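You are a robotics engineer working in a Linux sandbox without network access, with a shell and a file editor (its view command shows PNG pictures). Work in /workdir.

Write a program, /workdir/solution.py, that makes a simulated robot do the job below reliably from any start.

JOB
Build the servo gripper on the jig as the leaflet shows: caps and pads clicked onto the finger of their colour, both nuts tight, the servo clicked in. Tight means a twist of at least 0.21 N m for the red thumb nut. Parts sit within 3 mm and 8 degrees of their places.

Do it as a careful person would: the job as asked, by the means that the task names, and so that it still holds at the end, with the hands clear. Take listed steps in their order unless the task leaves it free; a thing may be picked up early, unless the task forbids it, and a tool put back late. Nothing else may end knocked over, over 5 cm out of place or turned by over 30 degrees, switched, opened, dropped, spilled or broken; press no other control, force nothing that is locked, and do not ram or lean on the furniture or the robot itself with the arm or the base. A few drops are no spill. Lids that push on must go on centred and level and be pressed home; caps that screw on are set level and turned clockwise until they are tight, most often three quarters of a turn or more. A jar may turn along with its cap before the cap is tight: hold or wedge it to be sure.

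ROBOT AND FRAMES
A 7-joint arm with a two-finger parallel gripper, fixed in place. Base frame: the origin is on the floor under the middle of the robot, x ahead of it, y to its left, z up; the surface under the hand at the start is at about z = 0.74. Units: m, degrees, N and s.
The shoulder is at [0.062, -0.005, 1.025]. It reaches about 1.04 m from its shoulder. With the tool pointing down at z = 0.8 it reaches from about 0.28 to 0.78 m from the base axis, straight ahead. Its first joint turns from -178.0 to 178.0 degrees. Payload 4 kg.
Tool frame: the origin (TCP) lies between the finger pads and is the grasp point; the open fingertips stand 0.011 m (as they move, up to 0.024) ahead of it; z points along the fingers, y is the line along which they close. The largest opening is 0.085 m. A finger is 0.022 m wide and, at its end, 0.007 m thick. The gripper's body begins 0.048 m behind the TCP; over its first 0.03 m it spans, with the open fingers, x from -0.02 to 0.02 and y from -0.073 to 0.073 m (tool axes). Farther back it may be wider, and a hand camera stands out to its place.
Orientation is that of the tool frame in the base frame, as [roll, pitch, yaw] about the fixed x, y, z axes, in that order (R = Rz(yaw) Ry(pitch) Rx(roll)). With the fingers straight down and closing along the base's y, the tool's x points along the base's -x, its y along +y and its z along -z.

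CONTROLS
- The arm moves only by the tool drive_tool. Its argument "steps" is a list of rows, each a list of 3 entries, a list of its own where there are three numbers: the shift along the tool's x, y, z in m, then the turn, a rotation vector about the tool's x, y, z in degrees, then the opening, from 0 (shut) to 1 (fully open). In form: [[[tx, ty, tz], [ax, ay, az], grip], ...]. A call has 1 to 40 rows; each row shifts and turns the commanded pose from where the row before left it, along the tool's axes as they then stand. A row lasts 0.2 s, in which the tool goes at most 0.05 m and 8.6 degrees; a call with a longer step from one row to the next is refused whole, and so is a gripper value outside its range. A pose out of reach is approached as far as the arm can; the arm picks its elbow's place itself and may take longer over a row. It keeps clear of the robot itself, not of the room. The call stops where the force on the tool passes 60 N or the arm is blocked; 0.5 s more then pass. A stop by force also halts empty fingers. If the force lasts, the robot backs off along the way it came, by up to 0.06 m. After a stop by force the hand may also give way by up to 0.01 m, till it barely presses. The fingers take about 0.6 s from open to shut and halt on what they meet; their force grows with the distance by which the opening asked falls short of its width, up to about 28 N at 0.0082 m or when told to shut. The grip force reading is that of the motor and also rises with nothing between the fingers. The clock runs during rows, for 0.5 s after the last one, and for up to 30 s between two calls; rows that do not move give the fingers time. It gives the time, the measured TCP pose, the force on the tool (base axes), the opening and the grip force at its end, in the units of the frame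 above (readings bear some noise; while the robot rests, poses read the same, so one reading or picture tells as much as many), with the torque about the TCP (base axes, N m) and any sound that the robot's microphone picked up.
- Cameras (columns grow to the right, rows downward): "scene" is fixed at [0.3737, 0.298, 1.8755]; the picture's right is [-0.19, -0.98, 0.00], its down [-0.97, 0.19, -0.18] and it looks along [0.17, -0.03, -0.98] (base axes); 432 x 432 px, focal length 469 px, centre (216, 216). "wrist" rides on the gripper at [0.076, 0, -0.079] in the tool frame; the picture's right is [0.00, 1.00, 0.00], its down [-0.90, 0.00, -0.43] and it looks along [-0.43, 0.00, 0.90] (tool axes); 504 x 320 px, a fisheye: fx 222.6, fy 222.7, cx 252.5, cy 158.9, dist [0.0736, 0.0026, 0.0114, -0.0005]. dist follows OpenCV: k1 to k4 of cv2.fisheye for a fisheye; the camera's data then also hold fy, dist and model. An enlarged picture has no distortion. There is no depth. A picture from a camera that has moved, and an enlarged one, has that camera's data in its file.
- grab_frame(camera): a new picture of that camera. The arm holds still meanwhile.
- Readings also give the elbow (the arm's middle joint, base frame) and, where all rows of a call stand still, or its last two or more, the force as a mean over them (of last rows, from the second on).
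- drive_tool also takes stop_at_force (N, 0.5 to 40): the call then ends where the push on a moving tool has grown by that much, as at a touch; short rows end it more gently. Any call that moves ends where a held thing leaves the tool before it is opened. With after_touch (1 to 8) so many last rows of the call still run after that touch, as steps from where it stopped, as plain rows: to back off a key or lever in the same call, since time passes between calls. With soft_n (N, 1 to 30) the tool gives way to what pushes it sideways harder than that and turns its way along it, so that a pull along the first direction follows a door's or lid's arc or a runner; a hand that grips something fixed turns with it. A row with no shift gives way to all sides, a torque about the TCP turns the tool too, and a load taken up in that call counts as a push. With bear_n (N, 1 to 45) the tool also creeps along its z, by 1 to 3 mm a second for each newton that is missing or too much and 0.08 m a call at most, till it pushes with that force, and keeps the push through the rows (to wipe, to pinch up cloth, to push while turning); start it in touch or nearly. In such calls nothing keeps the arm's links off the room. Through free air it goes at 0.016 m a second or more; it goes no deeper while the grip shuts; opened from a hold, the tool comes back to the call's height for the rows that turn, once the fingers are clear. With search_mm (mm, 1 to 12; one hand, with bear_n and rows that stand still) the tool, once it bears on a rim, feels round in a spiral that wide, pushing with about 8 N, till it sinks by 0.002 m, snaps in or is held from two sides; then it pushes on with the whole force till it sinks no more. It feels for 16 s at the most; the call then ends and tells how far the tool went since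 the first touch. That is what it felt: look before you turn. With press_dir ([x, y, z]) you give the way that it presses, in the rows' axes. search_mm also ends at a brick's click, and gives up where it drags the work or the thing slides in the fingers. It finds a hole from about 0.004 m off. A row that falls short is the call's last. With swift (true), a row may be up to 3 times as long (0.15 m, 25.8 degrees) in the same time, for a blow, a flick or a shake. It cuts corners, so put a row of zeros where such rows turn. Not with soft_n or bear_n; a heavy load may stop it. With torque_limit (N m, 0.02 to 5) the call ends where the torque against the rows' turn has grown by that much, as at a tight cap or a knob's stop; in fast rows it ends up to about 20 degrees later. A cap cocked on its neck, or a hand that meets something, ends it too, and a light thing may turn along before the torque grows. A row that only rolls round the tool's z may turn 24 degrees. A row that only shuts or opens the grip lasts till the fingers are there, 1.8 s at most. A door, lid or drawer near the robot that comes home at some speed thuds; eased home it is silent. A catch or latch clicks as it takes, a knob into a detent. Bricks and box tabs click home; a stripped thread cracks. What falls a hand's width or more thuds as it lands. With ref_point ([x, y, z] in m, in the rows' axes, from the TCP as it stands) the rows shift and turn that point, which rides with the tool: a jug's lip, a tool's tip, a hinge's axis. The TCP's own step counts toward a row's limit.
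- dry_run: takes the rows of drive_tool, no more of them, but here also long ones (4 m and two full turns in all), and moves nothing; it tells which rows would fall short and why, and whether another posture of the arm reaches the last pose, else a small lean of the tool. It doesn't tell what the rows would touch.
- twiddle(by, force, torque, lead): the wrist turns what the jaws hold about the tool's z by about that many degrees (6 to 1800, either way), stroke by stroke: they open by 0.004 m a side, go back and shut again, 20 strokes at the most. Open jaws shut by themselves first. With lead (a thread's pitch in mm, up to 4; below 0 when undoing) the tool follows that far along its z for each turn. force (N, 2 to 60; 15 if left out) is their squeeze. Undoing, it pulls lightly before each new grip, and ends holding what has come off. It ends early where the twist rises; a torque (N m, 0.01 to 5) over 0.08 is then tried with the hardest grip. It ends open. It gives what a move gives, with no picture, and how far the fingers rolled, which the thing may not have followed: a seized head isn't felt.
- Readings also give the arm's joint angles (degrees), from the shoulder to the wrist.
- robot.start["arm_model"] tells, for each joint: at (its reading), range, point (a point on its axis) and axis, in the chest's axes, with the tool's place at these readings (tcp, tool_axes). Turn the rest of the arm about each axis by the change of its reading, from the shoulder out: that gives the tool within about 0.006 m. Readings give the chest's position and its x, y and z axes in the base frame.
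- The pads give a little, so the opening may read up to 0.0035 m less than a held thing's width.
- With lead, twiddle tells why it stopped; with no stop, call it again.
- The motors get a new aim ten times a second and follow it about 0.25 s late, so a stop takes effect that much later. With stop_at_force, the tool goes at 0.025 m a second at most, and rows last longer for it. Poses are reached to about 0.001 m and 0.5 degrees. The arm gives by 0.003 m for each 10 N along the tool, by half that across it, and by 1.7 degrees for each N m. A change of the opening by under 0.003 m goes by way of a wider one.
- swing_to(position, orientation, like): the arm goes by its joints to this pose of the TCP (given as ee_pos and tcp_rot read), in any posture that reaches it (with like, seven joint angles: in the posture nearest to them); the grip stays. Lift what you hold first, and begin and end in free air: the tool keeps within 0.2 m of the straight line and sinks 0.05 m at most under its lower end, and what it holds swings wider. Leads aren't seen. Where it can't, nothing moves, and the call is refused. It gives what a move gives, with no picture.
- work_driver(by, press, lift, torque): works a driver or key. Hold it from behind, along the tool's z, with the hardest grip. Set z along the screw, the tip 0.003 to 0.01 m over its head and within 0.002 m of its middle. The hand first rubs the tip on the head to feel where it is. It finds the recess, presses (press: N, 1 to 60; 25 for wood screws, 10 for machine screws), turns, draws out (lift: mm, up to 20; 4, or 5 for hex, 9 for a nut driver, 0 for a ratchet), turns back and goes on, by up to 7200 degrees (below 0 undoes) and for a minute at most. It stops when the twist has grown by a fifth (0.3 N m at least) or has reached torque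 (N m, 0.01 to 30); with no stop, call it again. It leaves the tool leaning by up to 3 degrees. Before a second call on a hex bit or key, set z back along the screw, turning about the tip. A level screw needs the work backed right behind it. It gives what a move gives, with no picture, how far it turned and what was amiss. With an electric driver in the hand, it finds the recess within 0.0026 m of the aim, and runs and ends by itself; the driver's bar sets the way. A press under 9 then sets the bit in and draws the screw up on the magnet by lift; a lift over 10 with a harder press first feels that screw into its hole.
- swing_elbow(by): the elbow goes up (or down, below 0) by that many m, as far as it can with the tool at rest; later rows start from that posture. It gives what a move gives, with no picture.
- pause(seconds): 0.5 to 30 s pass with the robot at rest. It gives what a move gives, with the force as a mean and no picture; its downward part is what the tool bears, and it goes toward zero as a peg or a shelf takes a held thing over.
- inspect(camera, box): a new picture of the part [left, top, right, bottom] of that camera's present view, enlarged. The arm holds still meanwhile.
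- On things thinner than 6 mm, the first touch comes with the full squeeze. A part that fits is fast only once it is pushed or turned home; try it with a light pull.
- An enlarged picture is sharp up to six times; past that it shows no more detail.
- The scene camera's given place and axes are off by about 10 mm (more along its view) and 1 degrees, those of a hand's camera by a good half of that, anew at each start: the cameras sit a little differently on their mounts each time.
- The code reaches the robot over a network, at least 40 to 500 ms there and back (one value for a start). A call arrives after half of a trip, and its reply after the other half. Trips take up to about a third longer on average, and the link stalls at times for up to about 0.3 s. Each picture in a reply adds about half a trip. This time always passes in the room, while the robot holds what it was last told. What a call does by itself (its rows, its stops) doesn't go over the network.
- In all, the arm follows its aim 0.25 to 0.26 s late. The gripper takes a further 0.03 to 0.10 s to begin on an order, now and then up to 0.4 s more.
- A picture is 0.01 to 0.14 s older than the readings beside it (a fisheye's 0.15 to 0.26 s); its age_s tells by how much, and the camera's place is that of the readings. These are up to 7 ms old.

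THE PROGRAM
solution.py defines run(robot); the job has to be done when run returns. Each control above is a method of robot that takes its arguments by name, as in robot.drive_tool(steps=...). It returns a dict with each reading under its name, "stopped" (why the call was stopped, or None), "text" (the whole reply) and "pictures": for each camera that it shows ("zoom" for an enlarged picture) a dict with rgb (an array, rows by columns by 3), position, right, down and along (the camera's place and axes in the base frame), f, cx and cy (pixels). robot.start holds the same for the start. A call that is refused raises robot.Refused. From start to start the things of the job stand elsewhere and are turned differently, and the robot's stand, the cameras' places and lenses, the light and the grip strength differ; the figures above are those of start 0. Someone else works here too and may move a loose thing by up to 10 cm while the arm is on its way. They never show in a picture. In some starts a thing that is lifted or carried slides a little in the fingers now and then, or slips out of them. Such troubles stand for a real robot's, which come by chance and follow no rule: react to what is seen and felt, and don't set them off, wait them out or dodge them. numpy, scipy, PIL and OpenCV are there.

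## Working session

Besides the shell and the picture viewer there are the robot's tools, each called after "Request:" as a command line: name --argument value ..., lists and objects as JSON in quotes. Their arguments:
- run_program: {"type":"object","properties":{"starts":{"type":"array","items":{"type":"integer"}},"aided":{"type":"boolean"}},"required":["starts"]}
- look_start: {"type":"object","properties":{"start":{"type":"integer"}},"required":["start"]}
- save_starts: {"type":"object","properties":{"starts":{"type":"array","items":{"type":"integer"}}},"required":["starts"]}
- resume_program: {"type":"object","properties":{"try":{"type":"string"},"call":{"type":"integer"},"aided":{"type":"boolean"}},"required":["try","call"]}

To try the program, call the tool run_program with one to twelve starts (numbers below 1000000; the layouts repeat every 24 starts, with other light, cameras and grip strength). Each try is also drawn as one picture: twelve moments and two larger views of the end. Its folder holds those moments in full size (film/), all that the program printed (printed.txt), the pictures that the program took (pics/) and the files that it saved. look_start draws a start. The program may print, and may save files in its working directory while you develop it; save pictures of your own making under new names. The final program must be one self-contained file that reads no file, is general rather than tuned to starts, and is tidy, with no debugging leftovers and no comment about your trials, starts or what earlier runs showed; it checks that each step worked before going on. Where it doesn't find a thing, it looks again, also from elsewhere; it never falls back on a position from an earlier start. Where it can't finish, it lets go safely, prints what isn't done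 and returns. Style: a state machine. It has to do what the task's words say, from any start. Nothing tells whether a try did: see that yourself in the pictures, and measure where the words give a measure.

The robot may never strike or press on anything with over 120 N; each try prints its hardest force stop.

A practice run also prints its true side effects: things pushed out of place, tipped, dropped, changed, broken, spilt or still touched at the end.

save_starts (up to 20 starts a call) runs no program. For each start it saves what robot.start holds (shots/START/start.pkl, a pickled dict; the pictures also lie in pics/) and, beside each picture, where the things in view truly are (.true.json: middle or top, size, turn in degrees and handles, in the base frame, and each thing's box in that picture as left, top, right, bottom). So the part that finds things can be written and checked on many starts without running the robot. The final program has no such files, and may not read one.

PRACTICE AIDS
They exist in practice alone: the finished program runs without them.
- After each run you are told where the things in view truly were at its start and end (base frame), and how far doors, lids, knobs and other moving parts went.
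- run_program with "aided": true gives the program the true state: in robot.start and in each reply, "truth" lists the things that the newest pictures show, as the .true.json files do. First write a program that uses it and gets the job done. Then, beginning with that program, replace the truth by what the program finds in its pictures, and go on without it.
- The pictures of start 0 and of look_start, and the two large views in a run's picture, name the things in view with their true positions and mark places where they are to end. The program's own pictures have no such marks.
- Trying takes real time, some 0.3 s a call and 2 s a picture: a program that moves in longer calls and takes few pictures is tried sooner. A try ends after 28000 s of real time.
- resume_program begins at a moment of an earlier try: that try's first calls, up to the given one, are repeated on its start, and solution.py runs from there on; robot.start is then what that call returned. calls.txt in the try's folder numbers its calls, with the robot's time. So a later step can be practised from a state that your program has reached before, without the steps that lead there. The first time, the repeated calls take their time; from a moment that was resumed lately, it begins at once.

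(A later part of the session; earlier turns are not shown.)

```bash
cd /workdir && cat src/i_build.py
```

```text
# ---------------------------------------------------------------- the state machine

SURVEY_HEIGHT = TABLE_Z + 290
SURVEY_SPOTS = [(0, 150), (-300, 180), (-280, -60), (0, -120), (270, -60), (280, 180)]
CALIBRATION_VIEWS = [(0, 24, 290, 12, 125), (100, 0, 260, 20, 125), (0, 0, 280, 25, 125), (-100, 0, 260, 20, 125),
                     (-55, 0, 160, 25, 75)]
SEARCH_SPOTS = [(x, y) for x in (-450, -300, -150, 0, 170, 340) for y in (-110, 50, 210)]
ABOVE_PINS = 12.0
STROKE, PITCH, TIGHT = 300.0, 1.0, 0.3
MOST_ATTEMPTS, MOST_TROUBLES, MOST_STROKES = 16, 8, 14


class Builder:
    """Each state is a method that returns the next state, or None at the end."""

    def __init__(self, robot):
        self.arm = Arm(robot)
        self.model = self.arm.model
        self.camera = Camera(robot, self.arm)
        self.todo = list(LEAFLET)
        self.frames, self.doubts = {}, []
        self.bench = self.grasp = self.trouble = None
        self.begin_step()

    def begin_step(self):
        self.tried, self.unsearched, self.last_seen = [], list(SEARCH_SPOTS), None
        self.suspects, self.examined, self.fallen = [], [], False
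        self.attempts = self.troubles = 0

    def run(self):
        state = self.find_jig
        while state:
            try:
                state = state()
            except (Trouble, self.arm.robot.Refused) as trouble:
                self.trouble, self.troubles = trouble, self.troubles + 1
                if self.troubles > MOST_TROUBLES + 2:
                    state = self.report
                elif self.troubles > MOST_TROUBLES or self.bench is None:
                    state = self.give_up
                else:
                    state = self.lost if isinstance(trouble, Dropped) else self.recover

    # ------------------------------------------------------------ getting to know the place

    def find_jig(self):
        start = self.model.azimuth(self.arm.pose[:3, 3])
        for offset in (0, 45, -45, 90, -90):
            azimuth = start + offset
            pose = frame((*self.model.shoulder[:2] + 400 * direction(azimuth), SURVEY_HEIGHT + 10),
                         pointing_down(azimuth, 15))
            if offset or not self.arm.swing(pose):
                self.arm.move(pose)
            for guess in jig_guesses(self.camera.wide(190)):
                if self.model.radius(guess[:3, 3]) < 750:
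                    view = self.camera.look(carry(guess, at_height(box((0, 0), 110, 140), 0)))
                    for yaw in (0, 180):
                        trace = trace_jig(view, guess @ flat(0, 0, 0, yaw) @ flat(*-JIG.middle))
                        if trace:
                            self.frames["jig"] = flat(*trace[0][:2, 3], TABLE_Z + JIG_HEIGHT, yaw_of(trace[0]))
                            return self.calibrate
        raise Trouble("the jig isn't found")

    def calibrate(self):
        jig, views, traces = self.frames["jig"], [], []
        middle = carry(jig, JIG.middle)
        for twist, lean, distance, slant, half in CALIBRATION_VIEWS:
            pose = self.camera.pose_to_see(middle, distance, self.model.azimuth(middle) + twist, lean, slant)
            if self.model.posture(pose) is None or self.arm.move(pose, ease=3):
                continue
            self.arm.rest()
            view = self.camera.look(carry(jig, at_height(box(JIG.middle[:2], min(half, 95), half), 0)))
            self.camera.average_mount(view)
            trace = trace_jig(view, jig)
            if trace:
                views.append(view)
                traces.append(trace[1])
                if len(views) >= 3:
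                    self.camera.error, jig, miss = calibrate(views, traces, jig)
        if len(views) < 3 or miss > 0.3:
            raise Trouble("the camera can't be calibrated on the jig")
        self.frames["jig"], self.palette = jig, Palette(views[0], jig)
        return self.survey

    def vantage(self, spot, height=SURVEY_HEIGHT - TABLE_Z):
        """A pose, high above everything, from which the camera has a spot of the table in view."""
        azimuth = self.model.azimuth(spot)
        lean = np.clip((self.model.radius(spot) - 400) / 12, 0, 28)
        pose = self.camera.pose_to_see(spot, height + 100, azimuth, lean, 10)
        radius = np.clip(self.model.radius(pose[:3, 3]), 300, 640)
        return frame((*self.model.shoulder[:2] + radius * direction(azimuth), TABLE_Z + height), pose[:3, :3])

    def survey(self):
        jig, views = self.frames["jig"], []
        self.arm.move(raised(self.arm.aim, 120))
        for spot in SURVEY_SPOTS:
            self.arm.move(self.vantage(carry(jig, (*spot, -JIG_HEIGHT))))
            self.arm.rest()
            views.append(self.camera.wide(160))
        self.bench = Bench(jig, self.palette, views)
        self.planner = Planner(self.model, self.bench)
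        return self.choose

    # ------------------------------------------------------------ taking a part

    @property
    def target(self):
        return self.frames[self.step.on] @ self.step.place

    def travel(self, goal, load=None):
        first, *level = self.planner.way(self.arm, goal, load)
        up = self.arm.line(self.arm.aim, first, 30, ease=1) if first[2, 3] > self.arm.aim[2, 3] + 1 else []
        stopped = self.arm.follow(up + level + self.arm.line(level[-1], goal, 30, ease=2))
        if stopped:
            raise Trouble(stopped)

    def unwind(self):
        """Brings the arm, with the hand empty, back to its usual posture."""
        azimuth = self.model.azimuth(self.frames["jig"][:3, 3])
        place = (*self.model.shoulder[:2] + 400 * direction(azimuth), SURVEY_HEIGHT + 10)
        self.travel(frame(place, pointing_down(azimuth + self.arm.twist)))
        if not any(self.arm.swing(frame(place, pointing_down(azimuth, lean))) for lean in (0, 25, 45)):
            raise Trouble("the arm can't get back to its usual posture")
        return self.choose

    def choose(self):
        if not self.todo:
            return self.finish
        if self.arm.wound_up:
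            return self.unwind
        self.step = self.todo[0]
        if self.suspects:
            return self.examine
        things = [thing for thing in self.bench.loose if thing.kind is self.step.kind and not self.fallen]
        plans = [(self.planner.grasp(thing, self.target, self.tried), thing) for thing in things]
        plans = [(grasp, thing) for grasp, thing in plans if grasp]
        if not plans:
            return self.search
        self.grasp, self.thing = min(plans, key=lambda plan: plan[0].cost - 100 * min(plan[1].score, 0.8)
                                     + apart(plan[1].pose, self.target) / 100)
        return self.approach

    def search(self):
        """Looks at one more patch of the table, beginning where the part was last seen."""
        if not self.unsearched:
            self.trouble = f"no {self.step.kind.name} is found that the hand can take"
            return self.give_up
        jig = self.frames["jig"]
        start = carry(inverse(jig), self.arm.aim[:3, 3] if self.last_seen is None else self.last_seen)[:2]
        spot = min(self.unsearched, key=lambda spot: np.linalg.norm(spot - start))
        self.unsearched.remove(spot)
        self.arm.opening = FULL_OPENING
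        self.travel(self.vantage(carry(jig, (*spot, -JIG_HEIGHT)), 220))
        return self.look_round

    def look_round(self):
        """Notes what lies below the camera, and where the part may lie if it isn't seen standing upright."""
        bench, kind, before = self.bench, self.step.kind, list(self.bench.loose)
        self.arm.rest()
        view = self.camera.wide(130)
        new = [thing for thing in bench.take_in(view) if thing.kind.colour == kind.colour
               and not any(old.kind is thing.kind and old.overlaps(thing) for old in before)]
        if self.fallen or not any(thing.kind is kind for thing in new):
            bench.loose = [thing for thing in bench.loose if thing not in new]
            spot = view.ground(view.centre, TABLE_Z)[0]
            finds = Fall([Sight(view, bench, kind, spot)], bench, spot, 350).finds(5)
            start = spot if self.last_seen is None else self.last_seen
            self.suspects = sorted((thing for thing in finds if thing.score > 0.15),
                                   key=lambda thing: np.linalg.norm(thing.core - start) / 400 - thing.score)
        return self.choose

    def examine(self):
        """Looks at a suspect place from several sides, to learn whether and how the part lies there."""
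        kind, spot, sights = self.step.kind, self.suspects.pop(0).core, []
        if any(np.linalg.norm((spot - other)[:2]) < 15 for other in self.examined):
            return self.choose
        self.examined.append(spot)
        for view in self.views_of(spot, 1.2 * kind.radius + 25):
            sights.append(Sight(view, self.bench, kind, spot))
        if len(sights) < 2:
            return self.choose
        thing, = Fall(sights, self.bench, spot, int(2 * kind.radius + 80)).finds(1)
        if thing.score < 0.25:
            return self.choose
        self.thing, self.suspects, self.examined, self.last_seen = thing, [], [], thing.core
        tilt = angle_between(thing.pose[:3, 2], UP)
        self.fallen = tilt > (20 if kind.radius < 30 else 4) or thing.pose[2, 3] > TABLE_Z + 4
        if self.fallen:
            return self.rescue
        thing.pose = flat(*thing.centre[:2], TABLE_Z, yaw_of(thing.pose)) @ flat(*-kind.middle)
        self.bench.loose.append(thing)
        return self.choose

    def views_of(self, spot, reach):
        """Pictures of all that is within reach of a spot, from up to three sides."""
        self.arm.opening = FULL_OPENING
        for pose in self.planner.viewpoints(self.camera, spot, 160 + self.step.kind.radius):
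            self.travel(pose)
            self.arm.rest()
            yield self.camera.look(spot + reach * np.vstack([np.eye(3)[:2], -np.eye(3)[:2]]))

    def rescue(self):
        """Prepares to take a fallen part to a free place and stand it up there."""
        self.count_attempt()
        self.suspects = [self.thing]
        self.grasp = self.planner.rescue(self.thing, self.tried)
        if self.grasp is None:
            raise Trouble(f"the fallen {self.thing.kind.name} can't be gripped")
        return self.pick

    def count_attempt(self):
        self.attempts += 1
        if self.attempts > MOST_ATTEMPTS:
            self.troubles = MOST_TROUBLES
            raise Trouble(f"the {self.step.kind.name} can't be taken and fitted")

    def approach(self):
        """Looks at the part again from close above it."""
        bench, expected = self.bench, self.thing
        self.count_attempt()
        self.arm.opening, self.last_seen = FULL_OPENING, expected.centre
        self.travel(self.grasp.hover)
        self.arm.rest()
        view = self.camera.look(carry(expected.pose, expected.kind.corners(30)))
        bench.loose.remove(expected)
        things = [thing for thing in bench.take_in(view)
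                  if thing.kind is expected.kind and np.linalg.norm(thing.centre - expected.centre) < 30]
        self.thing = min(things or [expected], key=lambda thing: np.linalg.norm(thing.centre - expected.centre))
        self.thing.pose, share = settle(view, self.thing)
        bench.loose = [thing for thing in bench.loose if thing is not self.thing]
        if share < (0.4 if things else 0.55):
            bench.take_in(self.camera.wide(170))
            return self.choose
        bench.loose = [thing for thing in bench.loose if not thing.overlaps(self.thing)] + [self.thing]
        self.grasp = self.planner.grasp(self.thing, self.target, self.tried)
        if self.grasp is None:
            return self.choose
        return self.pick if apart(self.grasp.hover, self.arm.aim) < 25 else self.approach

    def pick(self):
        arm, grasp, thing = self.arm, self.grasp, self.thing
        arm.opening = grasp.opening
        self.travel(grasp.hover)
        x, y, z = carry(grasp.grip, thing.kind.skin[:, :3]).T
        top = z[(np.abs(x) < 12) & (np.abs(y) > grasp.hold.width / 2 - 3)].min(initial=tip_depth(grasp.opening) - 8)
        above = grasp.pose @ flat(0, 0, top - tip_depth(grasp.opening) - 6)
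        shallow = carry(grasp.grip, thing.kind.core)[2] > tip_depth(grasp.opening) + 1 and not grasp.builds
        touched = arm.feel(above, 5, 5)
        if not touched:
            arm.trim(above, 1.0)
            touched = arm.feel(grasp.pose @ flat(0, 0, 2.5 * shallow), 4, 2.5)
            touched = touched and (inverse(grasp.pose) @ arm.pose)[2, 3] < -2.5
        if shallow and not touched:
            arm.pinch()
        elif not touched:
            arm.grip(0)
        if touched or not grasp.hold.width - 5 < arm.gap < grasp.hold.width + (3 if grasp.builds else 15):
            self.tried.append(grasp.pose)
            arm.grip(grasp.opening)
            arm.move(grasp.hover)
            return self.choose
        self.bench.loose = [other for other in self.bench.loose if other is not thing]
        off = (inverse(grasp.pose) @ arm.pose)[:3, 3]
        self.grip, self.misses, arm.loaded = flat(-off[0], 0, -off[2]) @ grasp.grip, 0, True
        arm.move(raised(arm.aim, 30), 8, 0)
        return self.carry_over if grasp.builds else self.park

    def park(self):
        """Puts the part down where it is easy to grip."""
        arm, kind = self.arm, self.step.kind
        tool = self.planner.parking(kind, self.grasp.hold, self.grip, arm.aim, self.target)
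        self.travel(raised(tool, 30), (kind, self.grip))
        if not arm.feel(raised(tool, 4), 4, 5):
            arm.feel(raised(tool, -2), 3, 1.5)
        arm.grip(arm.gap + 14)
        arm.move(arm.aim @ flat(0, 0, -HOVER), 25)
        place = tool @ self.grip
        if self.fallen or tilt_of(place) > 5:
            self.fallen, self.suspects = True, [Thing(kind, place)]
            self.last_seen, self.unsearched = self.suspects[0].core, list(SEARCH_SPOTS)
        else:
            self.bench.loose.append(Thing(kind, flat(*place[:2, 3], TABLE_Z, yaw_of(place)), 0.8))
        return self.choose

    # ------------------------------------------------------------ fitting it

    def carry_over(self):
        cost, self.place, self.play = self.planner.seat(self.step.kind, self.grasp.hold, self.grip, self.target)
        self.travel(raised(self.place @ inverse(self.grip), self.step.lead + ABOVE_PINS), (self.step.kind, self.grip))
        return self.align

    def align(self):
        """Measures how the part sits in the fingers."""
        kind = self.step.kind
        self.arm.rest()
        view = self.camera.look(carry(self.arm.pose @ self.grip, kind.corners(12)))
        self.grip, share = held_pose(view, kind, self.grip)
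        self.seat = self.place @ inverse(self.grip)
        if tilt_of(self.seat) > 8:
            raise Trouble(f"the {kind.name} has slid too far in the fingers")
        return self.insert

    def height(self):
        """How far the held part still is above its place."""
        return self.arm.pose[2, 3] - self.seat[2, 3]

    def insert(self):
        arm, step = self.arm, self.step
        arm.heard = ""
        above = raised(self.seat, step.lead + 2)
        if not arm.feel(above, 3, 2.5):
            arm.trim(above, 0.6)
            if not arm.feel(raised(self.seat, step.lead - 3.5), 6, 1.2) and step.fit != "screw":
                if arm.force[2] < 3 or self.height() < step.lead - 2.2:
                    arm.feel(raised(self.seat, -2), 8, 2)
        elif self.height() > step.lead + 3.5:
            raise Trouble(f"the {step.kind.name} touches too early")
        self.misses += 1
        if self.misses % 2 == 0 and self.height() > 3 and step.fit != "screw":
            arm.follow([arm.aim] * 3, bear_n=10, search_mm=4)
        if self.height() < (step.lead + 0.5 if step.fit == "screw" else 3):
            return {"loose": self.release, "click": self.click, "screw": self.screw}[step.fit]
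        arm.move(raised(arm.aim, self.seat[2, 3] + step.lead + ABOVE_PINS - arm.aim[2, 3]), 5)
        if self.misses >= 4:
            raise Trouble(f"the {step.kind.name} doesn't go in")
        return self.align

    def click(self):
        """Presses the part home till it is heard to snap."""
        arm = self.arm
        for depth, force in ((10, 20), (25, 35)):
            arm.feel(raised(self.seat, -depth), force, 1.5)
            if "snap" in arm.heard or "click" in arm.heard:
                return self.release
        raise Trouble(f"the {self.step.kind.name} doesn't click in")

    def screw(self):
        """Runs the nut down, stroke by stroke, till it bears on the cover."""
        arm, width, turned = self.arm, self.grasp.hold.width, 0
        for _ in range(MOST_STROKES):
            sweep = STROKE / 2 + arm.joints[6]
            bears = arm.roll(sweep, np.clip(self.height(), 0, sweep / 360 * PITCH), torque_limit=0.12)
            turned += 0 if bears else sweep
            arm.grip(width + 8)
            if bears and turned > 180 * self.step.lead / PITCH:
                arm.roll(30 * round(arm.joints[6] / 30 - 1) or 30)
                return self.tighten
            arm.roll(-STROKE)
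            arm.grip(width - 3.5)
            if arm.gap < width - 2.8:
                raise Dropped("the nut has come off its stud")
        self.doubts.append("a thumb nut doesn't run down")
        return self.release

    def tighten(self):
        """Twists the nut till it has withstood the full torque twice in a row."""
        arm, withstood = self.arm, 0
        for _ in range(6):
            reply = arm.call("twiddle", by=300, force=15, torque=TIGHT, lead=PITCH)
            arm.opening = arm.gap
            withstood = withstood + 1 if "rose to the torque" in reply["text"] else 0
            if withstood == 2:
                return self.release
        self.doubts.append("a thumb nut may not be tight")
        return self.release

    def release(self):
        arm = self.arm
        arm.move(raised(arm.aim, max(0, arm.pose[2, 3] - arm.aim[2, 3])), 3, 0)
        arm.grip(self.grasp.hold.width + 2 * max(self.play, 2))
        arm.move(raised(arm.aim, 60), 15)
        return self.check

    def check(self):
        """Makes sure that the part has stayed in its place, if need be from other sides too."""
        kind, placed = self.step.kind, Thing(self.step.kind, self.place)
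        self.arm.grip(FULL_OPENING)
        first = self.camera.look(carry(self.place, kind.corners(12)))
        for view in chain([first], self.views_of(placed.core, kind.radius + 15)):
            pose, share = locate(view, kind, self.place)
            if share > 0.45 and apart(pose, self.place) < 2.5:
                self.frames[kind.name] = pose if share > 0.5 and apart(pose, self.place) < 1.2 else self.place
                break
        else:
            if self.step.fit == "loose":
                raise Dropped(f"the {kind.name} hasn't stayed in its place")
            self.doubts.append(f"the {kind.name} isn't seen in its place")
        self.bench.built.append(placed)
        self.todo.pop(0)
        self.begin_step()
        return self.choose

    # ------------------------------------------------------------ troubles and the end

    def lost(self):
        """Looks for a part that has left the fingers."""
        arm = self.arm
        self.last_seen, self.unsearched = carry(arm.pose @ self.grip, self.step.kind.middle), list(SEARCH_SPOTS)
        self.fallen, self.suspects, self.examined = True, [], []
        arm.grip(arm.opening)
        arm.move(raised(arm.aim, 50))
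        arm.opening = FULL_OPENING
        self.travel(self.vantage(np.r_[self.last_seen[:2], TABLE_Z], 200))
        return self.look_round

    def recover(self):
        """Rises clear of whatever stopped the step, puts down what is held and begins the step anew."""
        arm = self.arm
        arm.move(raised(arm.aim, 30), 10)
        if abs(arm.joints[6]) > MOST_TWIST - 10:
            arm.roll(25 * np.sign(arm.joints[6]), rate=8)
        if self.grasp:
            self.tried.append(self.grasp.pose)
        return self.park if arm.loaded else self.choose

    def give_up(self):
        """Puts down what is held, on a free place or else where it is, and takes the hand clear."""
        arm = self.arm
        if arm.loaded and self.troubles == MOST_TROUBLES + 1:
            arm.move(raised(arm.aim, 30), 10)
            self.park()
        elif arm.loaded:
            arm.feel(raised(arm.aim, TABLE_Z - arm.aim[2, 3]), 4, 5)
            arm.grip(arm.gap + 10)
        arm.move(raised(arm.aim, max(0, SURVEY_HEIGHT - 100 - arm.aim[2, 3])), 15)
        return self.report

    def finish(self):
        self.travel(self.vantage(self.frames["jig"][:3, 3]))
        return self.report

    def report(self):
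        if self.todo:
            print(f"Stopped: {self.trouble}. Not fitted: {', '.join(step.kind.name for step in self.todo)}.")
        elif self.doubts:
            print(f"All parts are on, but: {'; '.join(self.doubts)}.")
        else:
            print("The gripper is built.")


def run(robot):
    Builder(robot).run()
```

```bash
cd /workdir && cat src/h_plan.py
```

```text
# ---------------------------------------------------------------- planning grasps and ways

HOVER, HAND_LENGTH = 75.0, 400.0
LEANS = (-28, -15, 0, 15, 30, 42, 52)
PINCH_DEPTHS = (8, 5, 3.5, 2.3, 1, 0, -1.5, -2.5, -3.5, -4.7)
MOST_BANK, MOST_TWIST = 32, 165


def near(points, pose, reach):
    return points[np.linalg.norm(points[:, :2] - pose[:2, 3], axis=1) < reach]


def hand_boxes(width, inner):
    """The hand, by halves, as boxes open to the back: least and greatest x, least and greatest |y|, front z."""
    half, tip = width / 2, tip_depth(width)
    return [(-11, 11, inner, half + 7.3, tip + 0.3), (-8, 8, inner, half + 13.5, tip - 6.5),
            (-11, 11, inner, half + 15, tip - 16), (-11, 11, inner, half + 24, tip - 24),
            (-20, 20, 0, half + 38, tip - 35), (-38, 38, 0, 74, -42), (30, 110, 0, 40, -52), (-80, 80, 0, 80, -130)]


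@lru_cache
def hand_points(width):
    """Points all over the hand, in the tool's frame."""
    def spread(low, high):
        return np.linspace(low, high, 2 + int((high - low) / 22))

    half = np.vstack([lattice(spread(back, front), spread(within, without), np.arange(low, -HAND_LENGTH, -35))
                      for back, front, within, without, low in hand_boxes(width, width / 2)])
    return np.vstack([half, half * (1, -1, 1)])


def room(pose, width, points, inner=None):
    """How much room the hand has sideways at this pose and on its way in: by the fingertips, and elsewhere."""
    x, y, z = carry(inverse(pose), points).T
    y, gaps = np.abs(y), []
    for back, front, within, without, low in hand_boxes(width, width / 2 if inner is None else inner):
        level = (z < low) & (z > -HAND_LENGTH) & (y > within - 1)
        aside = np.maximum([np.maximum(back - x[level], x[level] - front), y[level] - without], 0)
        gaps.append(np.linalg.norm(aside, axis=0).min(initial=50))
    return min(gaps[:2]), min(gaps[2:])


def staleness(pose, tried):
    """A cost for a grasp that is like those that have failed."""
    return 6 * sum(np.abs(pose - other)[:3].dot((10, 10, 10, 1)).sum() < 8 for other in tried)


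def righting(grip):
    """The lean and the bank of the tool that bring a part, held at grip, nearest to upright; and the tilt left."""
    x, y, z = grip[:3, 2]
    lean = np.clip(heading((-z, x)), LEANS[0], LEANS[-1]) if abs(y) < 0.9 else 0
    bank = np.clip(np.degrees(np.arcsin(np.clip(y, -1, 1))), -MOST_BANK, MOST_BANK)
    return lean, bank, angle_between(pointing_down(0, lean, bank) @ grip[:3, 2], UP)


def set_down(kind, hold, grip):
    """The tool's pose that sets a held part nearest to upright on the origin, and how far the part falls from there."""
    tool = frame(rotation=pointing_down(0, *righting(grip)[:2]))
    body = carry(tool @ grip, kind.skin[:1500, :3])
    lowest = min(body[:, 2].min(), carry(tool, hand_points(hold.width))[:, 2].min() + 0.5)
    return flat(*-body.mean(0)[:2], -lowest) @ tool, body[:, 2].min() - lowest


def pinches(kind, pose):
    """The holds on a part in any attitude: hold, middle of the gripped faces and the line to close along."""
    ends = [Hold((0, 0), 0, kind.height, 0, 4, middle=kind.height / 2)] if kind.radius < 30 or kind is LINK else []
    for hold in kind.holds + ends:
        if hold in ends:
            lines = [pose[:3, 2]]
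        elif hold.across is not None:
            lines = [pose[:3, :2] @ direction(hold.across)]
        else:
            level = heading(pose[2, :2]) + 90
            lines = [pose[:3, :2] @ direction(level + angle) for angle in range(0, 180, 20)]
        for line in lines:
            if abs(line[2]) < 0.75:
                yield from ((hold, carry(pose, (*hold.point, hold.middle)), way * line) for way in (1, -1))
    if kind.radius < 20:
        anyhow = Hold((0, 0), None, min(kind.holds[0].width, kind.height + 2), 0, 40)
        yield from ((anyhow, carry(pose, kind.core), line) for line in at_height(circle((0, 0), 1), 0))


def pinch_poses(kind, part):
    """The tool poses for all holds on a part in any attitude: cost, hold, the tool's pose and the part's."""
    for hold, middle, line in pinches(kind, part):
        slope = np.degrees(np.arcsin(line[2]))
        banks = np.unique(np.clip([0, round(slope)], -MOST_BANK, MOST_BANK))
        for bank, lean in lattice(banks, LEANS if hold.cost < 40 else 0):
            tool = frame(middle, pointing_down(heading(line) + 90, lean, bank))
            cost = righting(inverse(tool) @ part)[2] / 3 + abs(slope - bank) / 3 + (abs(lean) + abs(bank)) / 12
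            for depth, shift in lattice(PINCH_DEPTHS, (0, -3, 3, -6, 6, -9, 9)):
                pose = tool @ flat(shift, 0, depth - tip_depth(hold.width - 2))
                yield cost + hold.cost / 2 + max(0, 6 - depth) ** 2 / 5 + shift ** 2 / 24, hold, pose, part


@dataclass
class Grasp:
    """A tool pose, the grip that the part has then and the opening to come in with. builds: it can be fitted so."""
    hold: Hold
    pose: np.ndarray
    grip: np.ndarray
    opening: float
    cost: float
    builds: bool

    @property
    def hover(self):
        return self.pose @ flat(0, 0, -HOVER)


class Planner:
    """Chooses grasps, places to put a part down and ways through the air."""

    def __init__(self, model, bench):
        self.model, self.bench = model, bench

    def strain(self, pose, lift=HOVER):
        """A cost for how awkward a pose is for the arm; infinite out of reach, or if the wrist leans off the table."""
        twist, hover = abs(self.model.twist(pose)), pose @ flat(0, 0, -lift)
        if twist > MOST_TWIST or not (self.model.in_span(pose) and self.model.in_span(hover)):
            return np.inf
        wrist = carry(hover, [(0, 0, -self.model.hand_length)])
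        if tilt_of(pose) > 10 and self.model.radius(wrist[0]) > 400 and not self.bench.on_table(wrist, 40):
            return np.inf
        inward = max(0, twist - 100) * max(0, 420 - self.model.radius(pose[:3, 3])) / 1500
        return twist / 60 + max(0, twist - 150) / 10 + inward

    @staticmethod
    def tool_at(pose, hold, across, lean=0.0):
        """The tool's pose for a hold on a part at this pose."""
        rotation = pointing_down(yaw_of(pose) + across - 90, lean)
        tip = carry(pose, (*hold.point, hold.height + 11 * np.sin(np.radians(lean))))
        return frame(tip - rotation[:, 2] * tip_depth(hold.width - 2), rotation)

    @staticmethod
    def directions(hold):
        if hold.across is None:
            return np.arange(0, 360, 15.0)
        return hold.across + np.array([0, 180])

    def crowding(self, pose, width, low, tall, inner=None):
        """The play that the open fingers can have on each side, and a cost for how tight the place is."""
        tips, body = room(pose, width, low, inner)
        play = min(5.0, tips / 2)
        if play < 1.2 or body < 1:
            return play, np.inf
        doubt = 8 if room(pose, width, tall)[1] < 5 else 0
        return play, 1.5 * (5 - play) + max(0, 15 - body) / 2 + doubt

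    def surroundings(self, pose, but=None):
        return [near(self.bench.obstacles(but, height), pose, 480) for height in (LOW_CLUTTER, TALL_CLUTTER)]

    def seat(self, kind, hold, grip, target, around=None):
        """How to set a part, held at grip in the tool, on its target: cost, the part's pose and the fingers' play."""
        around = around or self.surroundings(target)
        options = []
        for yaw in np.arange(0, 360, 15.0 if kind.period == 0 else kind.period):
            place = target @ flat(0, 0, 0, yaw)
            tool = place @ inverse(grip)
            cost = self.strain(tool)
            play, tight = self.crowding(tool, hold.width, *around) if cost < np.inf else (0, 0)
            options.append((cost + tight, place, play))
        return min(options, key=lambda option: option[0])

    def grasp(self, thing, target, tried=()):
        """The best grasp for fitting the part; failing that, one to fetch it to a better place."""
        kind, around, there = thing.kind, self.surroundings(thing.pose, thing), self.surroundings(target)
        options = []
        for hold in kind.holds:
            for across in self.directions(hold) if hold.builds else ():
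                pose = self.tool_at(thing.pose, hold, across)
                option = self.rate(hold, pose, thing.pose, hold.width, around, tried, True)
                if option.cost < np.inf and hold.across is not None:
                    option.cost += self.seat(kind, hold, option.grip, target, there)[0]
                options.append(option)
        if min(option.cost for option in options) > 18:
            options += [option for hold in kind.holds for option in self.fetches(thing, hold, around, tried)]
        best = min(options, key=lambda option: option.cost)
        return best if best.cost < np.inf else self.rescue(thing, tried)

    def rate(self, hold, pose, part, width, around, tried, builds):
        cost, play = hold.cost + self.strain(pose), 0
        if cost < np.inf:
            play, tight = self.crowding(pose, width, *around, inner=hold.width / 2)
            cost += tight + staleness(pose, tried)
        return Grasp(hold, pose, inverse(pose) @ part, width + 2 * play, cost, builds)

    def fetches(self, thing, hold, around, tried):
        """Grasps that lean to reach farther. A bar may be taken askew: it turns as the fingers shut."""
        skews = (0, -15, 15, -30, 30, -45, 45, -60, 60) if hold.across is not None and hold.builds else (0,)
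        for skew in skews:
            width = hold.width / np.cos(np.radians(skew)) + 22 * abs(np.tan(np.radians(skew)))
            turned = thing.pose @ flat(*hold.point, 0, skew) @ inverse(flat(*hold.point, 0))
            struck = (thing.kind.top(carry(inverse(turned), around[0])) > 0).any()
            if skew and (struck or width > FULL_OPENING - 6):
                continue
            for across in self.directions(hold) + skew:
                poses = (self.tool_at(thing.pose, hold, across, lean) for lean in (0, 12, 22, 32, 42, 52))
                pose = next((pose for pose in poses if self.strain(pose) < np.inf), None)
                if pose is not None:
                    option = self.rate(hold, pose, turned, width, around, tried, False)
                    option.cost += 18 + tilt_of(pose) / 5 + abs(skew) / 4
                    yield option

    def rescue(self, thing, tried):
        """The grasp on a fallen or hemmed-in part that lets it be put down nearest to upright, or None."""
        body = carry(thing.pose, thing.kind.skin[:1500, :3])
        low, tall = self.surroundings(thing.pose, thing)
        low, best = np.vstack([low, body]), Grasp(None, None, None, 0, np.inf, False)
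        close = near(low, frame(thing.core), thing.kind.radius + 30)
        options = [option for part in thing.kind.alike(thing.pose) for option in pinch_poses(thing.kind, part)]
        for cost, hold, pose, part in sorted(options, key=lambda option: option[0]):
            if cost >= best.cost:
                break
            x, y, z = carry(inverse(pose), body).T
            between = y[(np.abs(x) < 12) & (z < tip_depth(hold.width))]
            lowest = carry(pose, hand_points(hold.width - 2))[:, 2].min()
            if len(between) == 0 or lowest < max(body[:, 2].min(), TABLE_Z) + 0.3:
                continue
            pose = pose @ flat(0, (between.max() + between.min()) / 2, 0)
            width = max(np.ptp(between), hold.width)
            inner, grip = width / 2 + 1.1, inverse(pose) @ part
            if room(pose, width + 3, close, inner)[0] < 0.8:
                continue
            tight, opening = min((20 / np.clip(room(pose, width + 2 * play, close, inner)[0], 0.01, play) + 5 / play,
                                  width + 2 * play) for play in (6, 4, 2.5, 1.5))
            cost += self.strain(pose) + staleness(pose, tried) + (width - hold.width) / 3 + tight
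            if cost < best.cost and opening < FULL_OPENING and min(room(pose, opening, low, inner)) > 0.7:
                cost += set_down(thing.kind, hold, grip)[1] + 15 * (room(pose, opening, tall)[1] < 5)
                best = min(best, Grasp(hold, pose, grip, opening, cost, False), key=lambda grasp: grasp.cost)
        return best if best.hold else None

    def parking(self, kind, hold, grip, start, target):
        """The tool's pose at which a part, held at grip, rests on a free and handy place of the table."""
        bench, options = self.bench, []
        obstacles = cKDTree(bench.obstacles()[:, :2])
        spots = carry(bench.plate.pose, at_height(lattice(np.arange(-450, 451, 15), np.arange(-180, 260, 15)), 0))
        radii = np.linalg.norm(spots[:, :2] - self.model.shoulder[:2], axis=1)
        spots = spots[(radii > 380) & (radii < 660) & (obstacles.query(spots[:, :2])[0] > 20)]
        resting = set_down(kind, hold, grip)[0]
        shadow = carry(resting @ grip, kind.skin[:, :3])[:, :2].astype(np.float32)
        outline = at_height(rim(cv2.convexHull(shadow)[:, 0], 8), 0)
        for spot in spots:
            for twist in (0, -40, 40, -80, 80):
                place = flat(*spot, self.model.azimuth(spot) + twist)
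                space = obstacles.query(carry(place, outline)[:, :2])[0].min()
                if space > 12:
                    way = apart(place, start) + apart(place, bench.jig)
                    options.append((max(0, 35 - space) / 2 + way / 60 + abs(twist) / 80, place))
        best = (np.inf, None)
        for cost, place in sorted(options, key=lambda option: option[0]):
            if cost >= best[0]:
                break
            tool = place @ resting
            cost += self.strain(tool) + self.awkwardness(kind, tool @ grip, target)
            if cost < best[0] and bench.on_table(carry(place, outline), 20):
                cost += self.crowding(tool, hold.width + 10, *self.surroundings(tool), inner=0)[1]
                best = min(best, (cost, tool), key=lambda option: option[0])
        if best[1] is None:
            raise Trouble(f"there is no free place for the {kind.name}")
        return best[1]

    def awkwardness(self, kind, pose, target):
        """A cost for a part that would lie turned so far from its target that the wrist can't make up for it."""
        if kind.period < 360 or tilt_of(pose) > 20:
            return 0
        hold = kind.holds[0]
        return min(20, *(sum(self.strain(self.tool_at(place, hold, across)) for place in (pose, target))
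                         for across in self.directions(hold)))

    def viewpoints(self, camera, spot, distance):
        """Up to three poses from which the camera sees a spot from different sides."""
        terrain, hand, options = self.bench.terrain(2), hand_points(FULL_OPENING), []
        for twist, lean, extra in lattice((0, -90, 90), (0, 15, 30, 45), (0, 60)):
            for slant, side in ((30, 0), (-5, 0), (0, -27), (0, 27), (18, -27), (18, 27)):
                pose = camera.pose_to_see(spot, distance + extra, self.model.azimuth(spot) + twist, lean, slant, side)
                ray = (carry(pose, camera.mount[:3, 3]) - spot) / (distance + extra)
                cost = self.strain(pose, 20) + lean / 20 + extra / 20 + abs(angle_between(ray, UP) - 27) / 5
                if cost < np.inf and self.lift_needed(terrain, pose, hand) < -5:
                    options.append((cost, ray, pose))
        chosen = []
        while options and len(chosen) < 3:
            costs = [cost - min([50] + [angle_between(ray, other[1]) for other in chosen]) / 4
                     for cost, ray, _ in options]
            chosen.append(options.pop(int(np.argmin(costs))))
        return [pose for _, _, pose in chosen]

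    def lift_needed(self, terrain, pose, points):
        """How much higher the tool has to be for points that ride with it to pass over the terrain."""
        points = carry(pose, points)
        return (terrain[self.bench.indices(points)] + 8 - points[:, 2]).max()

    def way(self, arm, goal, load=None):
        """Poses that lead to the goal round the arm's base and over what is in the way. load: a part and its grip."""
        points = hand_points(arm.opening if load is None else arm.gap)
        if load:
            points = np.vstack([points, carry(load[1], load[0].skin[:600, :3])])
        options = []
        for reach in (2, 1):
            terrain = self.bench.terrain(reach)
            for pull in (0, 90, 180):
                poses = [arm.aim] + self.bowed(arm.aim, arm.line(arm.aim, goal, 30, 7, ease=2), pull)
                needed = ndimage.maximum_filter1d([max(0, self.lift_needed(terrain, p, points)) for p in poses], 3)
                rows = np.arange(len(poses))
                lifts = (needed - 12 * np.abs(rows - rows[:, None])).max(1)
                poses = [raised(pose, lift) for pose, lift in zip(poses, lifts)]
                astray = sum(not self.model.in_span(pose) for pose in poses)
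                options.append((pull + lifts.max() - 80 * reach + 300 * astray, poses))
        return min(options, key=lambda option: option[0])[1]

    def bowed(self, start, poses, pull):
        """Bends a straight way so that it keeps its distance from the arm's base, less pull in the middle."""
        axis = self.model.shoulder[:2]
        ends = [pose[:2, 3] - axis for pose in (start, poses[-1])]
        length = np.linalg.norm(ends[1] - ends[0])
        if length < 60:
            return poses
        bent = []
        for pose in poses:
            share = np.linalg.norm(pose[:2, 3] - start[:2, 3]) / length
            radius = self.model.radius(pose[:3, 3]) - min(pull, length / 3) * np.sin(np.pi * share)
            least = min(330, (1 - share) * np.linalg.norm(ends[0]) + share * np.linalg.norm(ends[1]))
            place = axis + max(radius, least) * direction(self.model.azimuth(pose[:3, 3]))
            bent.append(frame((*place, pose[2, 3]), pose[:3, :3]))
        return bent
```

```bash
cd /workdir && cat src/g_bench.py src/g_fallen.py
```

```text
# ---------------------------------------------------------------- what stands on the table

LEAFLET_WIDTH, LEAFLET_LENGTH, LEAFLET_SLOPE = 425.0, 300.0, 60.0
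MAP_CELL = 5.0
LOW_CLUTTER, TALL_CLUTTER = 25.0, 130.0


class Bench:
    """The jig with what is built on it, the loose parts, the leaflet and whatever else is in the way."""

    def __init__(self, jig, palette, views):
        self.jig, self.palette = jig, palette
        self.plate = Thing(JIG, raised(jig, -JIG_HEIGHT))
        self.loose, self.built = [], []
        across, away = np.meshgrid(np.arange(-700, 600, MAP_CELL), np.arange(-300, 500, MAP_CELL))
        self.places = carry(self.plate.pose, np.dstack([across, away, 0 * away]))
        sights = [(view, palette.sort(view)) for view in views]
        table = np.any([self.charted(view, grown(grown(masks["table"], -4), 4)) for view, masks in sights], 0)
        pale = np.any([self.charted(view, masks["white"] & ~view.hand(6) & ~grown(self.plate.mask(view), 3))
                       for view, masks in sights], 0)
        self.board = self.find_leaflet(np.where(table, -1.0, 1.0 * pale))
        _, labels, stats, _ = cv2.connectedComponentsWithStats(table.astype(np.uint8))
        hull = cv2.convexHull(cv2.findNonZero(np.uint8(labels == 1 + np.argmax(stats[1:, cv2.CC_STAT_AREA]))))[:, 0]
        self.edge = self.places[hull[:, 1], hull[:, 0], :2].astype(np.float32)
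        self.clutter = grown(cv2.fillConvexPoly(np.zeros(table.shape, np.uint8), hull, 1), -3)
        self.clutter &= np.any([self.charted(view, ~view.hand(6)) for view in views], 0)
        for view in views:
            self.take_in(view)

    def charted(self, view, mask):
        return view.sample(mask.astype(np.float32), view.project(self.places)) > 0.5

    def find_leaflet(self, paleness):
        """Points on the leaflet's face, from the straight foot that it has on the table behind the jig."""
        cells = lattice(*[np.arange(-55, 56)] * 2)[:, ::-1] * MAP_CELL
        behind = carry(inverse(self.jig), self.places)[..., 1] > JIG_PLATE[:, 1].max()
        best = (0, None)
        for yaw in range(-40, 41, 2):
            x, y = (cells @ turn(0, 0, yaw)[:2, :2]).T
            beside = np.abs(x) - LEAFLET_WIDTH / 2
            weights = (np.abs(y) < 15) * (beside < 25) * np.where((y > 0) & (beside < 0), 1.0, -1.0)
            score = cv2.filter2D(paleness, -1, weights.reshape(111, 111), borderType=cv2.BORDER_CONSTANT) * behind
            if score.max() > best[0]:
                best = (score.max(), flat(*self.places.reshape(-1, 3)[score.argmax()], yaw_of(self.jig) + yaw))
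        if best[1] is None:
            raise Trouble("the leaflet isn't found")
        x, up = lattice(np.linspace(-1, 1, 89) * (LEAFLET_WIDTH / 2 + 6), np.linspace(0, LEAFLET_LENGTH, 41)).T
        return carry(best[1], np.c_[x, up[:, None] * direction(LEAFLET_SLOPE)] - (0, 3, 0))

    def take_in(self, view):
        """Brings the list of loose parts up to date with a picture, and returns the parts that it shows."""
        masks = self.palette.sort(view)
        known = grown(self.plate.mask(view), 2) | view.paint([self.board], 2)
        seen = ~view.hand(6) & ~(known & (masks["white"] | masks["black"]))
        for thing in self.built:
            seen &= ~thing.mask(view)
        for thing in list(self.loose):
            shape = thing.mask(view)
            whole = view.holds(view.project(carry(thing.pose, thing.kind.cloud))).mean() > 0.7
            if whole and (shape & seen & masks["table"]).sum() > (0.9 if thing.kind is SPACER else 0.6) * shape.sum():
                self.loose.remove(thing)
        found = [thing for thing in find_things(view, masks, seen)
                 if self.on_table(thing.centre[None], -5) and self.enter(thing)]
        for thing in self.loose:
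            known |= thing.mask(view)
        bare = grown(grown(masks["table"], -3), 3) | grown(known, 8)
        self.clutter &= ~self.charted(view, bare & ~view.hand(6))
        return found

    def enter(self, thing):
        """Lists a part unless a likelier one has its place."""
        rivals = [other for other in self.loose if thing.overlaps(other)]
        if any(other.rank > thing.rank + (0.15 if other.kind is thing.kind else 0) for other in rivals):
            return False
        self.loose = [other for other in self.loose if other not in rivals] + [thing]
        return True

    @property
    def things(self):
        return [self.plate] + self.built + self.loose

    def obstacles(self, but=None, clutter=LOW_CLUTTER):
        """Points on the top of all that stands on the table. clutter: the height taken for unknown things."""
        things = [thing for thing in self.things if thing is not but]
        unknown = self.places[grown(grown(self.clutter, -1), 1)] + (0, 0, clutter)
        return np.vstack([self.board, unknown] + [carry(thing.pose, thing.kind.cloud) for thing in things])

    def terrain(self, reach):
        """The map of the greatest height within so many cells."""
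        points = self.obstacles(clutter=TALL_CLUTTER)
        heights = np.full(self.clutter.shape, TABLE_Z)
        np.maximum.at(heights, self.indices(points), points[:, 2])
        return ndimage.maximum_filter(heights, 2 * reach + 1)

    def on_table(self, points, margin):
        return all(cv2.pointPolygonTest(self.edge, (float(x), float(y)), True) > margin for x, y in points[:, :2])

    def indices(self, points):
        """The rows and the columns of the map at which these points lie."""
        cells = np.rint((points - self.places[0, 0]) @ self.plate.pose[:3, 1::-1] / MAP_CELL).astype(int)
        return tuple(np.clip(cells[..., k], 0, self.clutter.shape[k] - 1) for k in (0, 1))

    def was_bare(self, points):
        """Whether these points lie on the table, clear of the things that are not part of the job."""
        corners = np.column_stack(self.indices(at_height(self.edge, 0))[::-1]).astype(np.int32)
        top = cv2.fillConvexPoly(np.zeros(self.clutter.shape, np.uint8), corners, 1)
        return (grown(top, -1) & ~grown(grown(self.clutter, -1), 5))[self.indices(points)]


# ---------------------------------------------------------------- finding a part that has fallen

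def scenery(view, bench):
    """What a picture should show: a mask for each colour, the height at each pixel and where there are edges."""
    colours, faces = np.zeros((2, *view.shape), np.uint8)
    heights = np.full(view.shape, TABLE_Z, np.float32)
    names = ["table", "black", "white", "", *HUES]
    solids = [(thing, solid) for thing in bench.things for solid in thing.kind.solids]
    layers = [(thing.pose[2, 3] + z, number, z) for number, (thing, solid) in enumerate(solids)
              for z in np.linspace(solid.low, solid.high, 2 + int((solid.high - solid.low) / 1.5))]
    for height, number, z in sorted(layers):
        thing, solid = solids[number]
        pixels = view.project(carry(thing.pose, at_height(solid.outline, z)))
        outline = [np.clip(np.rint(pixels), -20000, 20000).astype(np.int32)]
        cv2.fillPoly(colours, outline, names.index(thing.kind.colour if solid.colour is None else solid.colour))
        cv2.fillPoly(faces, outline, 1 + 2 * number + int(z == solid.high))
        cv2.fillPoly(heights, outline, height)
    seams = cv2.morphologyEx(faces, cv2.MORPH_GRADIENT, np.ones((3, 3), np.uint8)) > 0
    return {name: colours == index for index, name in enumerate(names)}, heights, seams


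class Sight:
    """A picture, set against what is known to stand there: its evidence for a stray part of some kind."""

    def __init__(self, view, bench, kind, spot):
        self.view, self.kind, self.scale = view, kind, view.scale(spot)
        masks = bench.palette.sort(view)
        expected, self.heights, seams = scenery(view, bench)
        grey = masks["white"] | masks["black"] | masks["table"]
        usual = np.any([masks.get(name, grey) & grown(zone, 1.5 * self.scale) for name, zone in expected.items()], 0)
        ground = view.ground(lattice(*map(range, view.shape))[:, ::-1], TABLE_Z).reshape(*view.shape, 3)
        self.blind = view.hand(4) | view.paint([bench.board], 2) | (expected["table"] & ~bench.was_bare(ground))
        own, white = (np.where(masks[name], np.where(usual, 0.1, 1), np.where(usual, -1, -0.7))
                      for name in (kind.colour, "white"))
        level = cv2.GaussianBlur(view.level.mean(2), (0, 0), 0.8)
        around = cv2.morphologyEx(level * masks[kind.colour], cv2.MORPH_CLOSE, np.ones((int(9 * self.scale) | 1,) * 2))
        hollow = np.clip((around - level) / 0.3 - 0.2, 0, 1)
        hole = np.where(around > 0, 2 * hollow - 0.7, own)
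        self.paints = np.dstack([own - 0.4 * hollow, white, hole]).astype(np.float32) * ~self.blind[..., None]
        self.stray = (own > 0.5) & ~self.blind
        self.edge_heights = np.where(self.blind | grown(seams, 0.7 * self.scale), np.inf, self.heights)

    def focus(self, blur):
        """Prepares the evidence, blurred by so many mm."""
        sigma = max(0.8, blur * self.scale)
        self.areas = np.dstack([cv2.GaussianBlur(self.paints, (0, 0), sigma), self.heights])
        fine, coarse = (cv2.GaussianBlur(self.view.level, (0, 0), size * sigma) for size in (1, 2.5))
        down, across = np.gradient(1.6 * sigma * (fine - coarse), axis=(0, 1))
        self.edges = np.dstack([(down * down).sum(2), (down * across).sum(2), (across * across).sum(2),
                                self.edge_heights]).astype(np.float32)

    def scores(self, poses, count):
        """For each pose: the areas and the edges, in square mm, that speak for it less those that speak against it."""
        view, skin, creases = self.view, self.kind.skin[:count], self.kind.creases[:count]
        local = inverse(view.pose).astype(np.float32) @ poses
        eyes = -np.einsum("nij,ni->nj", local[:, :3, :3], local[:, :3, 3])

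        def project(points):
            x, y, z = carry_all(local, points)
            return x / z * float(view.focal) + float(view.centre[0]), y / z * float(view.focal) + float(view.centre[1])

        def facing(points, normals):
            return (eyes @ normals.T - (points * normals).sum(1)) / np.linalg.norm(eyes, axis=1)[:, None]

        def read(image, points, pixels):
            values = cv2.remap(image, *pixels, cv2.INTER_NEAREST, borderValue=(0, 0, 0, np.inf))
            return values, poses[:, 2, :3] @ points.T + poses[:, 2, 3:] > values[..., 3] - 1.5

        values, shown = read(self.areas, skin[:, :3], project(skin[:, :3]))
        paint = values[:, np.arange(len(skin)), np.array([0, 1, 1, 2])[skin[:, 6].astype(int)]]
        mirrors_table = (skin[:, 6] == PAINTS.index("")) & (poses[:, 2, :3] @ skin[:, 3:6].T < 0.5)
        paint = np.where(shown, paint * ~mirrors_table, -0.1)
        areas = (np.maximum(facing(skin[:, :3], skin[:, 3:6]), 0) * paint).mean(1)
        points = creases[:, :3]
        pixels = project(points)
        x, y = (ahead - here for ahead, here in zip(project(points + creases[:, 3:6]), pixels))
        values, shown = read(self.edges, points, pixels)
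        length = np.sqrt(x * x + y * y) + 1e-6
        slope = np.sqrt(np.abs(values[..., 0] * x * x - 2 * values[..., 1] * x * y + values[..., 2] * y * y)) / length
        first, second = facing(points, creases[:, 6:9]), facing(points, creases[:, 9:])
        rounded = (creases[:, 5] > 0) & ((creases[:, 6:9] * creases[:, 9:]).sum(1) > 0.8)
        length *= np.where(rounded, first * second < 0, np.clip(4 * np.maximum(first, second), 0, 1))
        edges = (shown * length * (slope / (slope + 0.04) - 0.4)).mean(1) / self.scale
        return areas * len(self.kind.skin) + 4 * edges * len(self.kind.creases)

    def spill(self, pose):
        """The share of the part's surroundings that has its colour too, though nothing known has."""
        shape = grown(Thing(self.kind, pose).mask(self.view), 2.5 * self.scale)
        ring = grown(shape, 3 * self.scale) & ~shape
        return (ring & self.stray).sum() / max(ring.sum(), 1)

    def random_points(self, random, count):
        """Points of the scene, most of them where the part's colour strays."""
        weights = (self.stray / (self.stray.sum() + 50) + 0.5 * ~self.blind / self.blind.size + 1e-12).ravel()
        rows, columns = np.unravel_index(random.choice(weights.size, count, p=weights / weights.sum()), self.view.shape)
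        return self.view.ground(np.c_[columns, rows], self.heights[rows, columns] + 10)


class Fall:
    """Finds the poses, resting on what is known to stand near a spot, in which pictures show a stray part."""

    def __init__(self, sights, bench, spot, reach):
        self.sights, self.kind, self.random = sights, sights[0].kind, np.random.default_rng(0)
        self.corner, self.size = spot[:2] - reach, self.kind.radius + 5
        grid = at_height(lattice(*[range(2 * reach)] * 2)[:, ::-1] + self.corner, 0)
        heights = np.full(len(grid), TABLE_Z)
        for thing in bench.things:
            tops = thing.kind.top(carry(inverse(thing.pose), grid))
            heights = np.maximum(heights, (tops > 0) * (tops + thing.pose[2, 3]))
        heights = np.float32(heights).reshape(2 * reach, -1)
        without_pins = ndimage.grey_opening(heights, 9)
        self.ground = np.dstack([ndimage.minimum_filter(without_pins, 3), ndimage.maximum_filter(heights, 3)])

    def clearances(self, poses, count):
        """For each pose: how deep the part sinks into the ground, how high it floats, and if the ground is level."""
        x, y, z = carry_all(poses, np.vstack([self.kind.skin[:count, :3], self.kind.creases[:count, :3]]))
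        ground = cv2.remap(self.ground, x - float(self.corner[0]), y - float(self.corner[1]), cv2.INTER_NEAREST,
                           borderMode=cv2.BORDER_REPLICATE)
        sunk = np.partition(ground[..., 0] - z, -1 - count // 25, axis=1)[:, -1 - count // 25]
        return sunk, (z - ground[..., 1]).min(1), np.ptp(ground[..., 1], axis=1) < 1

    def scores(self, poses, count):
        """For each pose: what the pictures have for it, less what a fall has against it; about 1 for a good fit."""
        kind, poses = self.kind, np.float32(poses)
        evidence = np.mean([sight.scores(poses, count) for sight in self.sights], 0) / (len(kind.skin) / 4)
        sunk, afloat, level = self.clearances(poses, count)
        unsteady = np.degrees(np.arccos(np.clip((poses[:, 2, :3] @ kind.rests.T).max(1), -1, 1)))
        flipped = (poses[:, 2, 2] < 0) & (kind.radius > 30)
        return (evidence - 0.04 * np.clip(sunk - 0.5, 0, 12) - 0.025 * np.clip(afloat - 1, 0, 12) - 0.1 * flipped
                - np.minimum(0.015 * unsteady, np.where(level, 0.5, 0.08)))

    def guesses(self, count):
        """Random poses that touch the ground, most of them in attitudes of rest."""
        kind, random = self.kind, self.random
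        ups = random.normal(size=(count, 3))
        share = random.random((count, 1))
        ups = np.where(share < 0.2, ups, np.where(share < 0.6, kind.rests[(ups @ kind.rests.T).argmax(1)], UP))
        ups += random.normal(size=(count, 3)) * np.where(share > 0.8, 0.15, 1e-3)
        axes = np.cross(ups, UP)
        sines = np.linalg.norm(axes, axis=1)[:, None]
        poses = nudges(np.c_[np.zeros((count, 5)), random.uniform(0, 360, count)])
        poses = poses @ nudges(np.c_[0 * axes, axes / sines * np.degrees(np.arctan2(sines, ups[:, 2:]))])
        anchors = kind.skin[random.integers(len(kind.skin), size=count), :3]
        points = self.sights[random.integers(len(self.sights))].random_points(random, count)
        poses[:, :3, 3] = points - np.einsum("nij,nj->ni", poses[:, :3, :3], anchors)
        return self.dropped(poses)

    def dropped(self, poses):
        poses[:, 2, 3] += self.clearances(np.float32(poses), 100)[0]
        return poses

    def distinct(self, poses, scores, count, spread):
        """The best poses that differ from one another. spread: how much a turn counts, in mm."""
        axes = poses[:, :3, [2] if self.kind.period < 90 else [0, 2]].reshape(len(poses), -1)
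        marks = np.c_[poses[:, :3, :3] @ self.kind.core + poses[:, :3, 3], spread * axes]
        kept, scores = [], scores.copy()
        while len(kept) < count and scores.max() > -np.inf:
            kept.append(scores.argmax())
            scores[np.linalg.norm(marks - marks[kept[-1]], axis=1) < (6 if spread else self.size)] = -np.inf
        return poses[kept]

    def leaders(self, poses, scores, count, places):
        """The best few poses, and the best one in each of so many places."""
        return np.vstack([self.distinct(poses, scores, count, self.size), self.distinct(poses, scores, places, 0)])

    def climb(self, poses, blur, strides, count):
        """Improves each pose by random steps that get shorter."""
        for sight in self.sights:
            sight.focus(blur)
        for stride in strides:
            steps = self.random.normal(size=(24 * len(poses), 6)) * stride * np.repeat([0.7, 60 / self.size], 3)
            steps *= self.random.random(steps.shape) < 0.7
            steps[::2, 2:5] = steps[::24] = 0
            tries, turns = np.repeat(poses, 24, 0), nudges(steps * (0, 0, 0, 1, 1, 1))[:, :3, :3]
            cores = tries[:, :3, :3] @ self.kind.core
            tries[:, :3, 3] += steps[:, :3] + cores - np.einsum("nij,nj->ni", turns, cores)
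            tries[:, :3, :3] = turns @ tries[:, :3, :3]
            scores = self.scores(tries, count).reshape(-1, 24)
            poses = tries[24 * np.arange(len(poses)) + scores.argmax(1)]
        return poses, scores.max(1)

    def variants(self, poses):
        """The poses that look much like these: rolled about the part's long axis, and turned end for end."""
        axes = np.linalg.svd(self.kind.skin[:2000, :3] - self.kind.core, full_matrices=False)[2]
        pivot = frame(self.kind.core, axes.T * np.linalg.det(axes))
        turns = nudges(lattice(0, 0, 0, range(0, 360, 45), 0, 0))[:, None] @ nudges(lattice(0, 0, 0, 0, 0, (0, 180)))
        return self.dropped(np.vstack(poses[:, None] @ pivot @ np.vstack(turns) @ inverse(pivot)))

    def finds(self, count):
        """The best poses in so many different places, as things."""
        for sight in self.sights:
            sight.focus(2.0)
        batches = [self.guesses(3000) for _ in range(12)]
        fits = np.vstack(batches), np.concatenate([self.scores(poses, 80) for poses in batches])
        fits = self.climb(self.leaders(*fits, 100, 6 * count), 1.5, np.geomspace(5, 1.5, 7), 150)
        poses = self.leaders(*fits, 20, 3 * count)
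        fits = self.climb(np.vstack([poses, self.variants(poses[:3])]), 1.2, np.geomspace(4, 1, 9), 250)
        fits = self.climb(self.leaders(*fits, 20, 2 * count), 0.8, np.geomspace(2, 0.7, 6), 400)
        poses, scores = self.climb(self.leaders(*fits, 10, count), 0.4, np.geomspace(1.2, 0.25, 12), 800)
        scores -= [np.mean([sight.spill(pose) for sight in self.sights]) for pose in poses]
        return [Thing(self.kind, self.kind.alike(pose)[0], self.scores(pose[None], 2000)[0])
                for pose in self.distinct(poses, scores, count, 0)]
```

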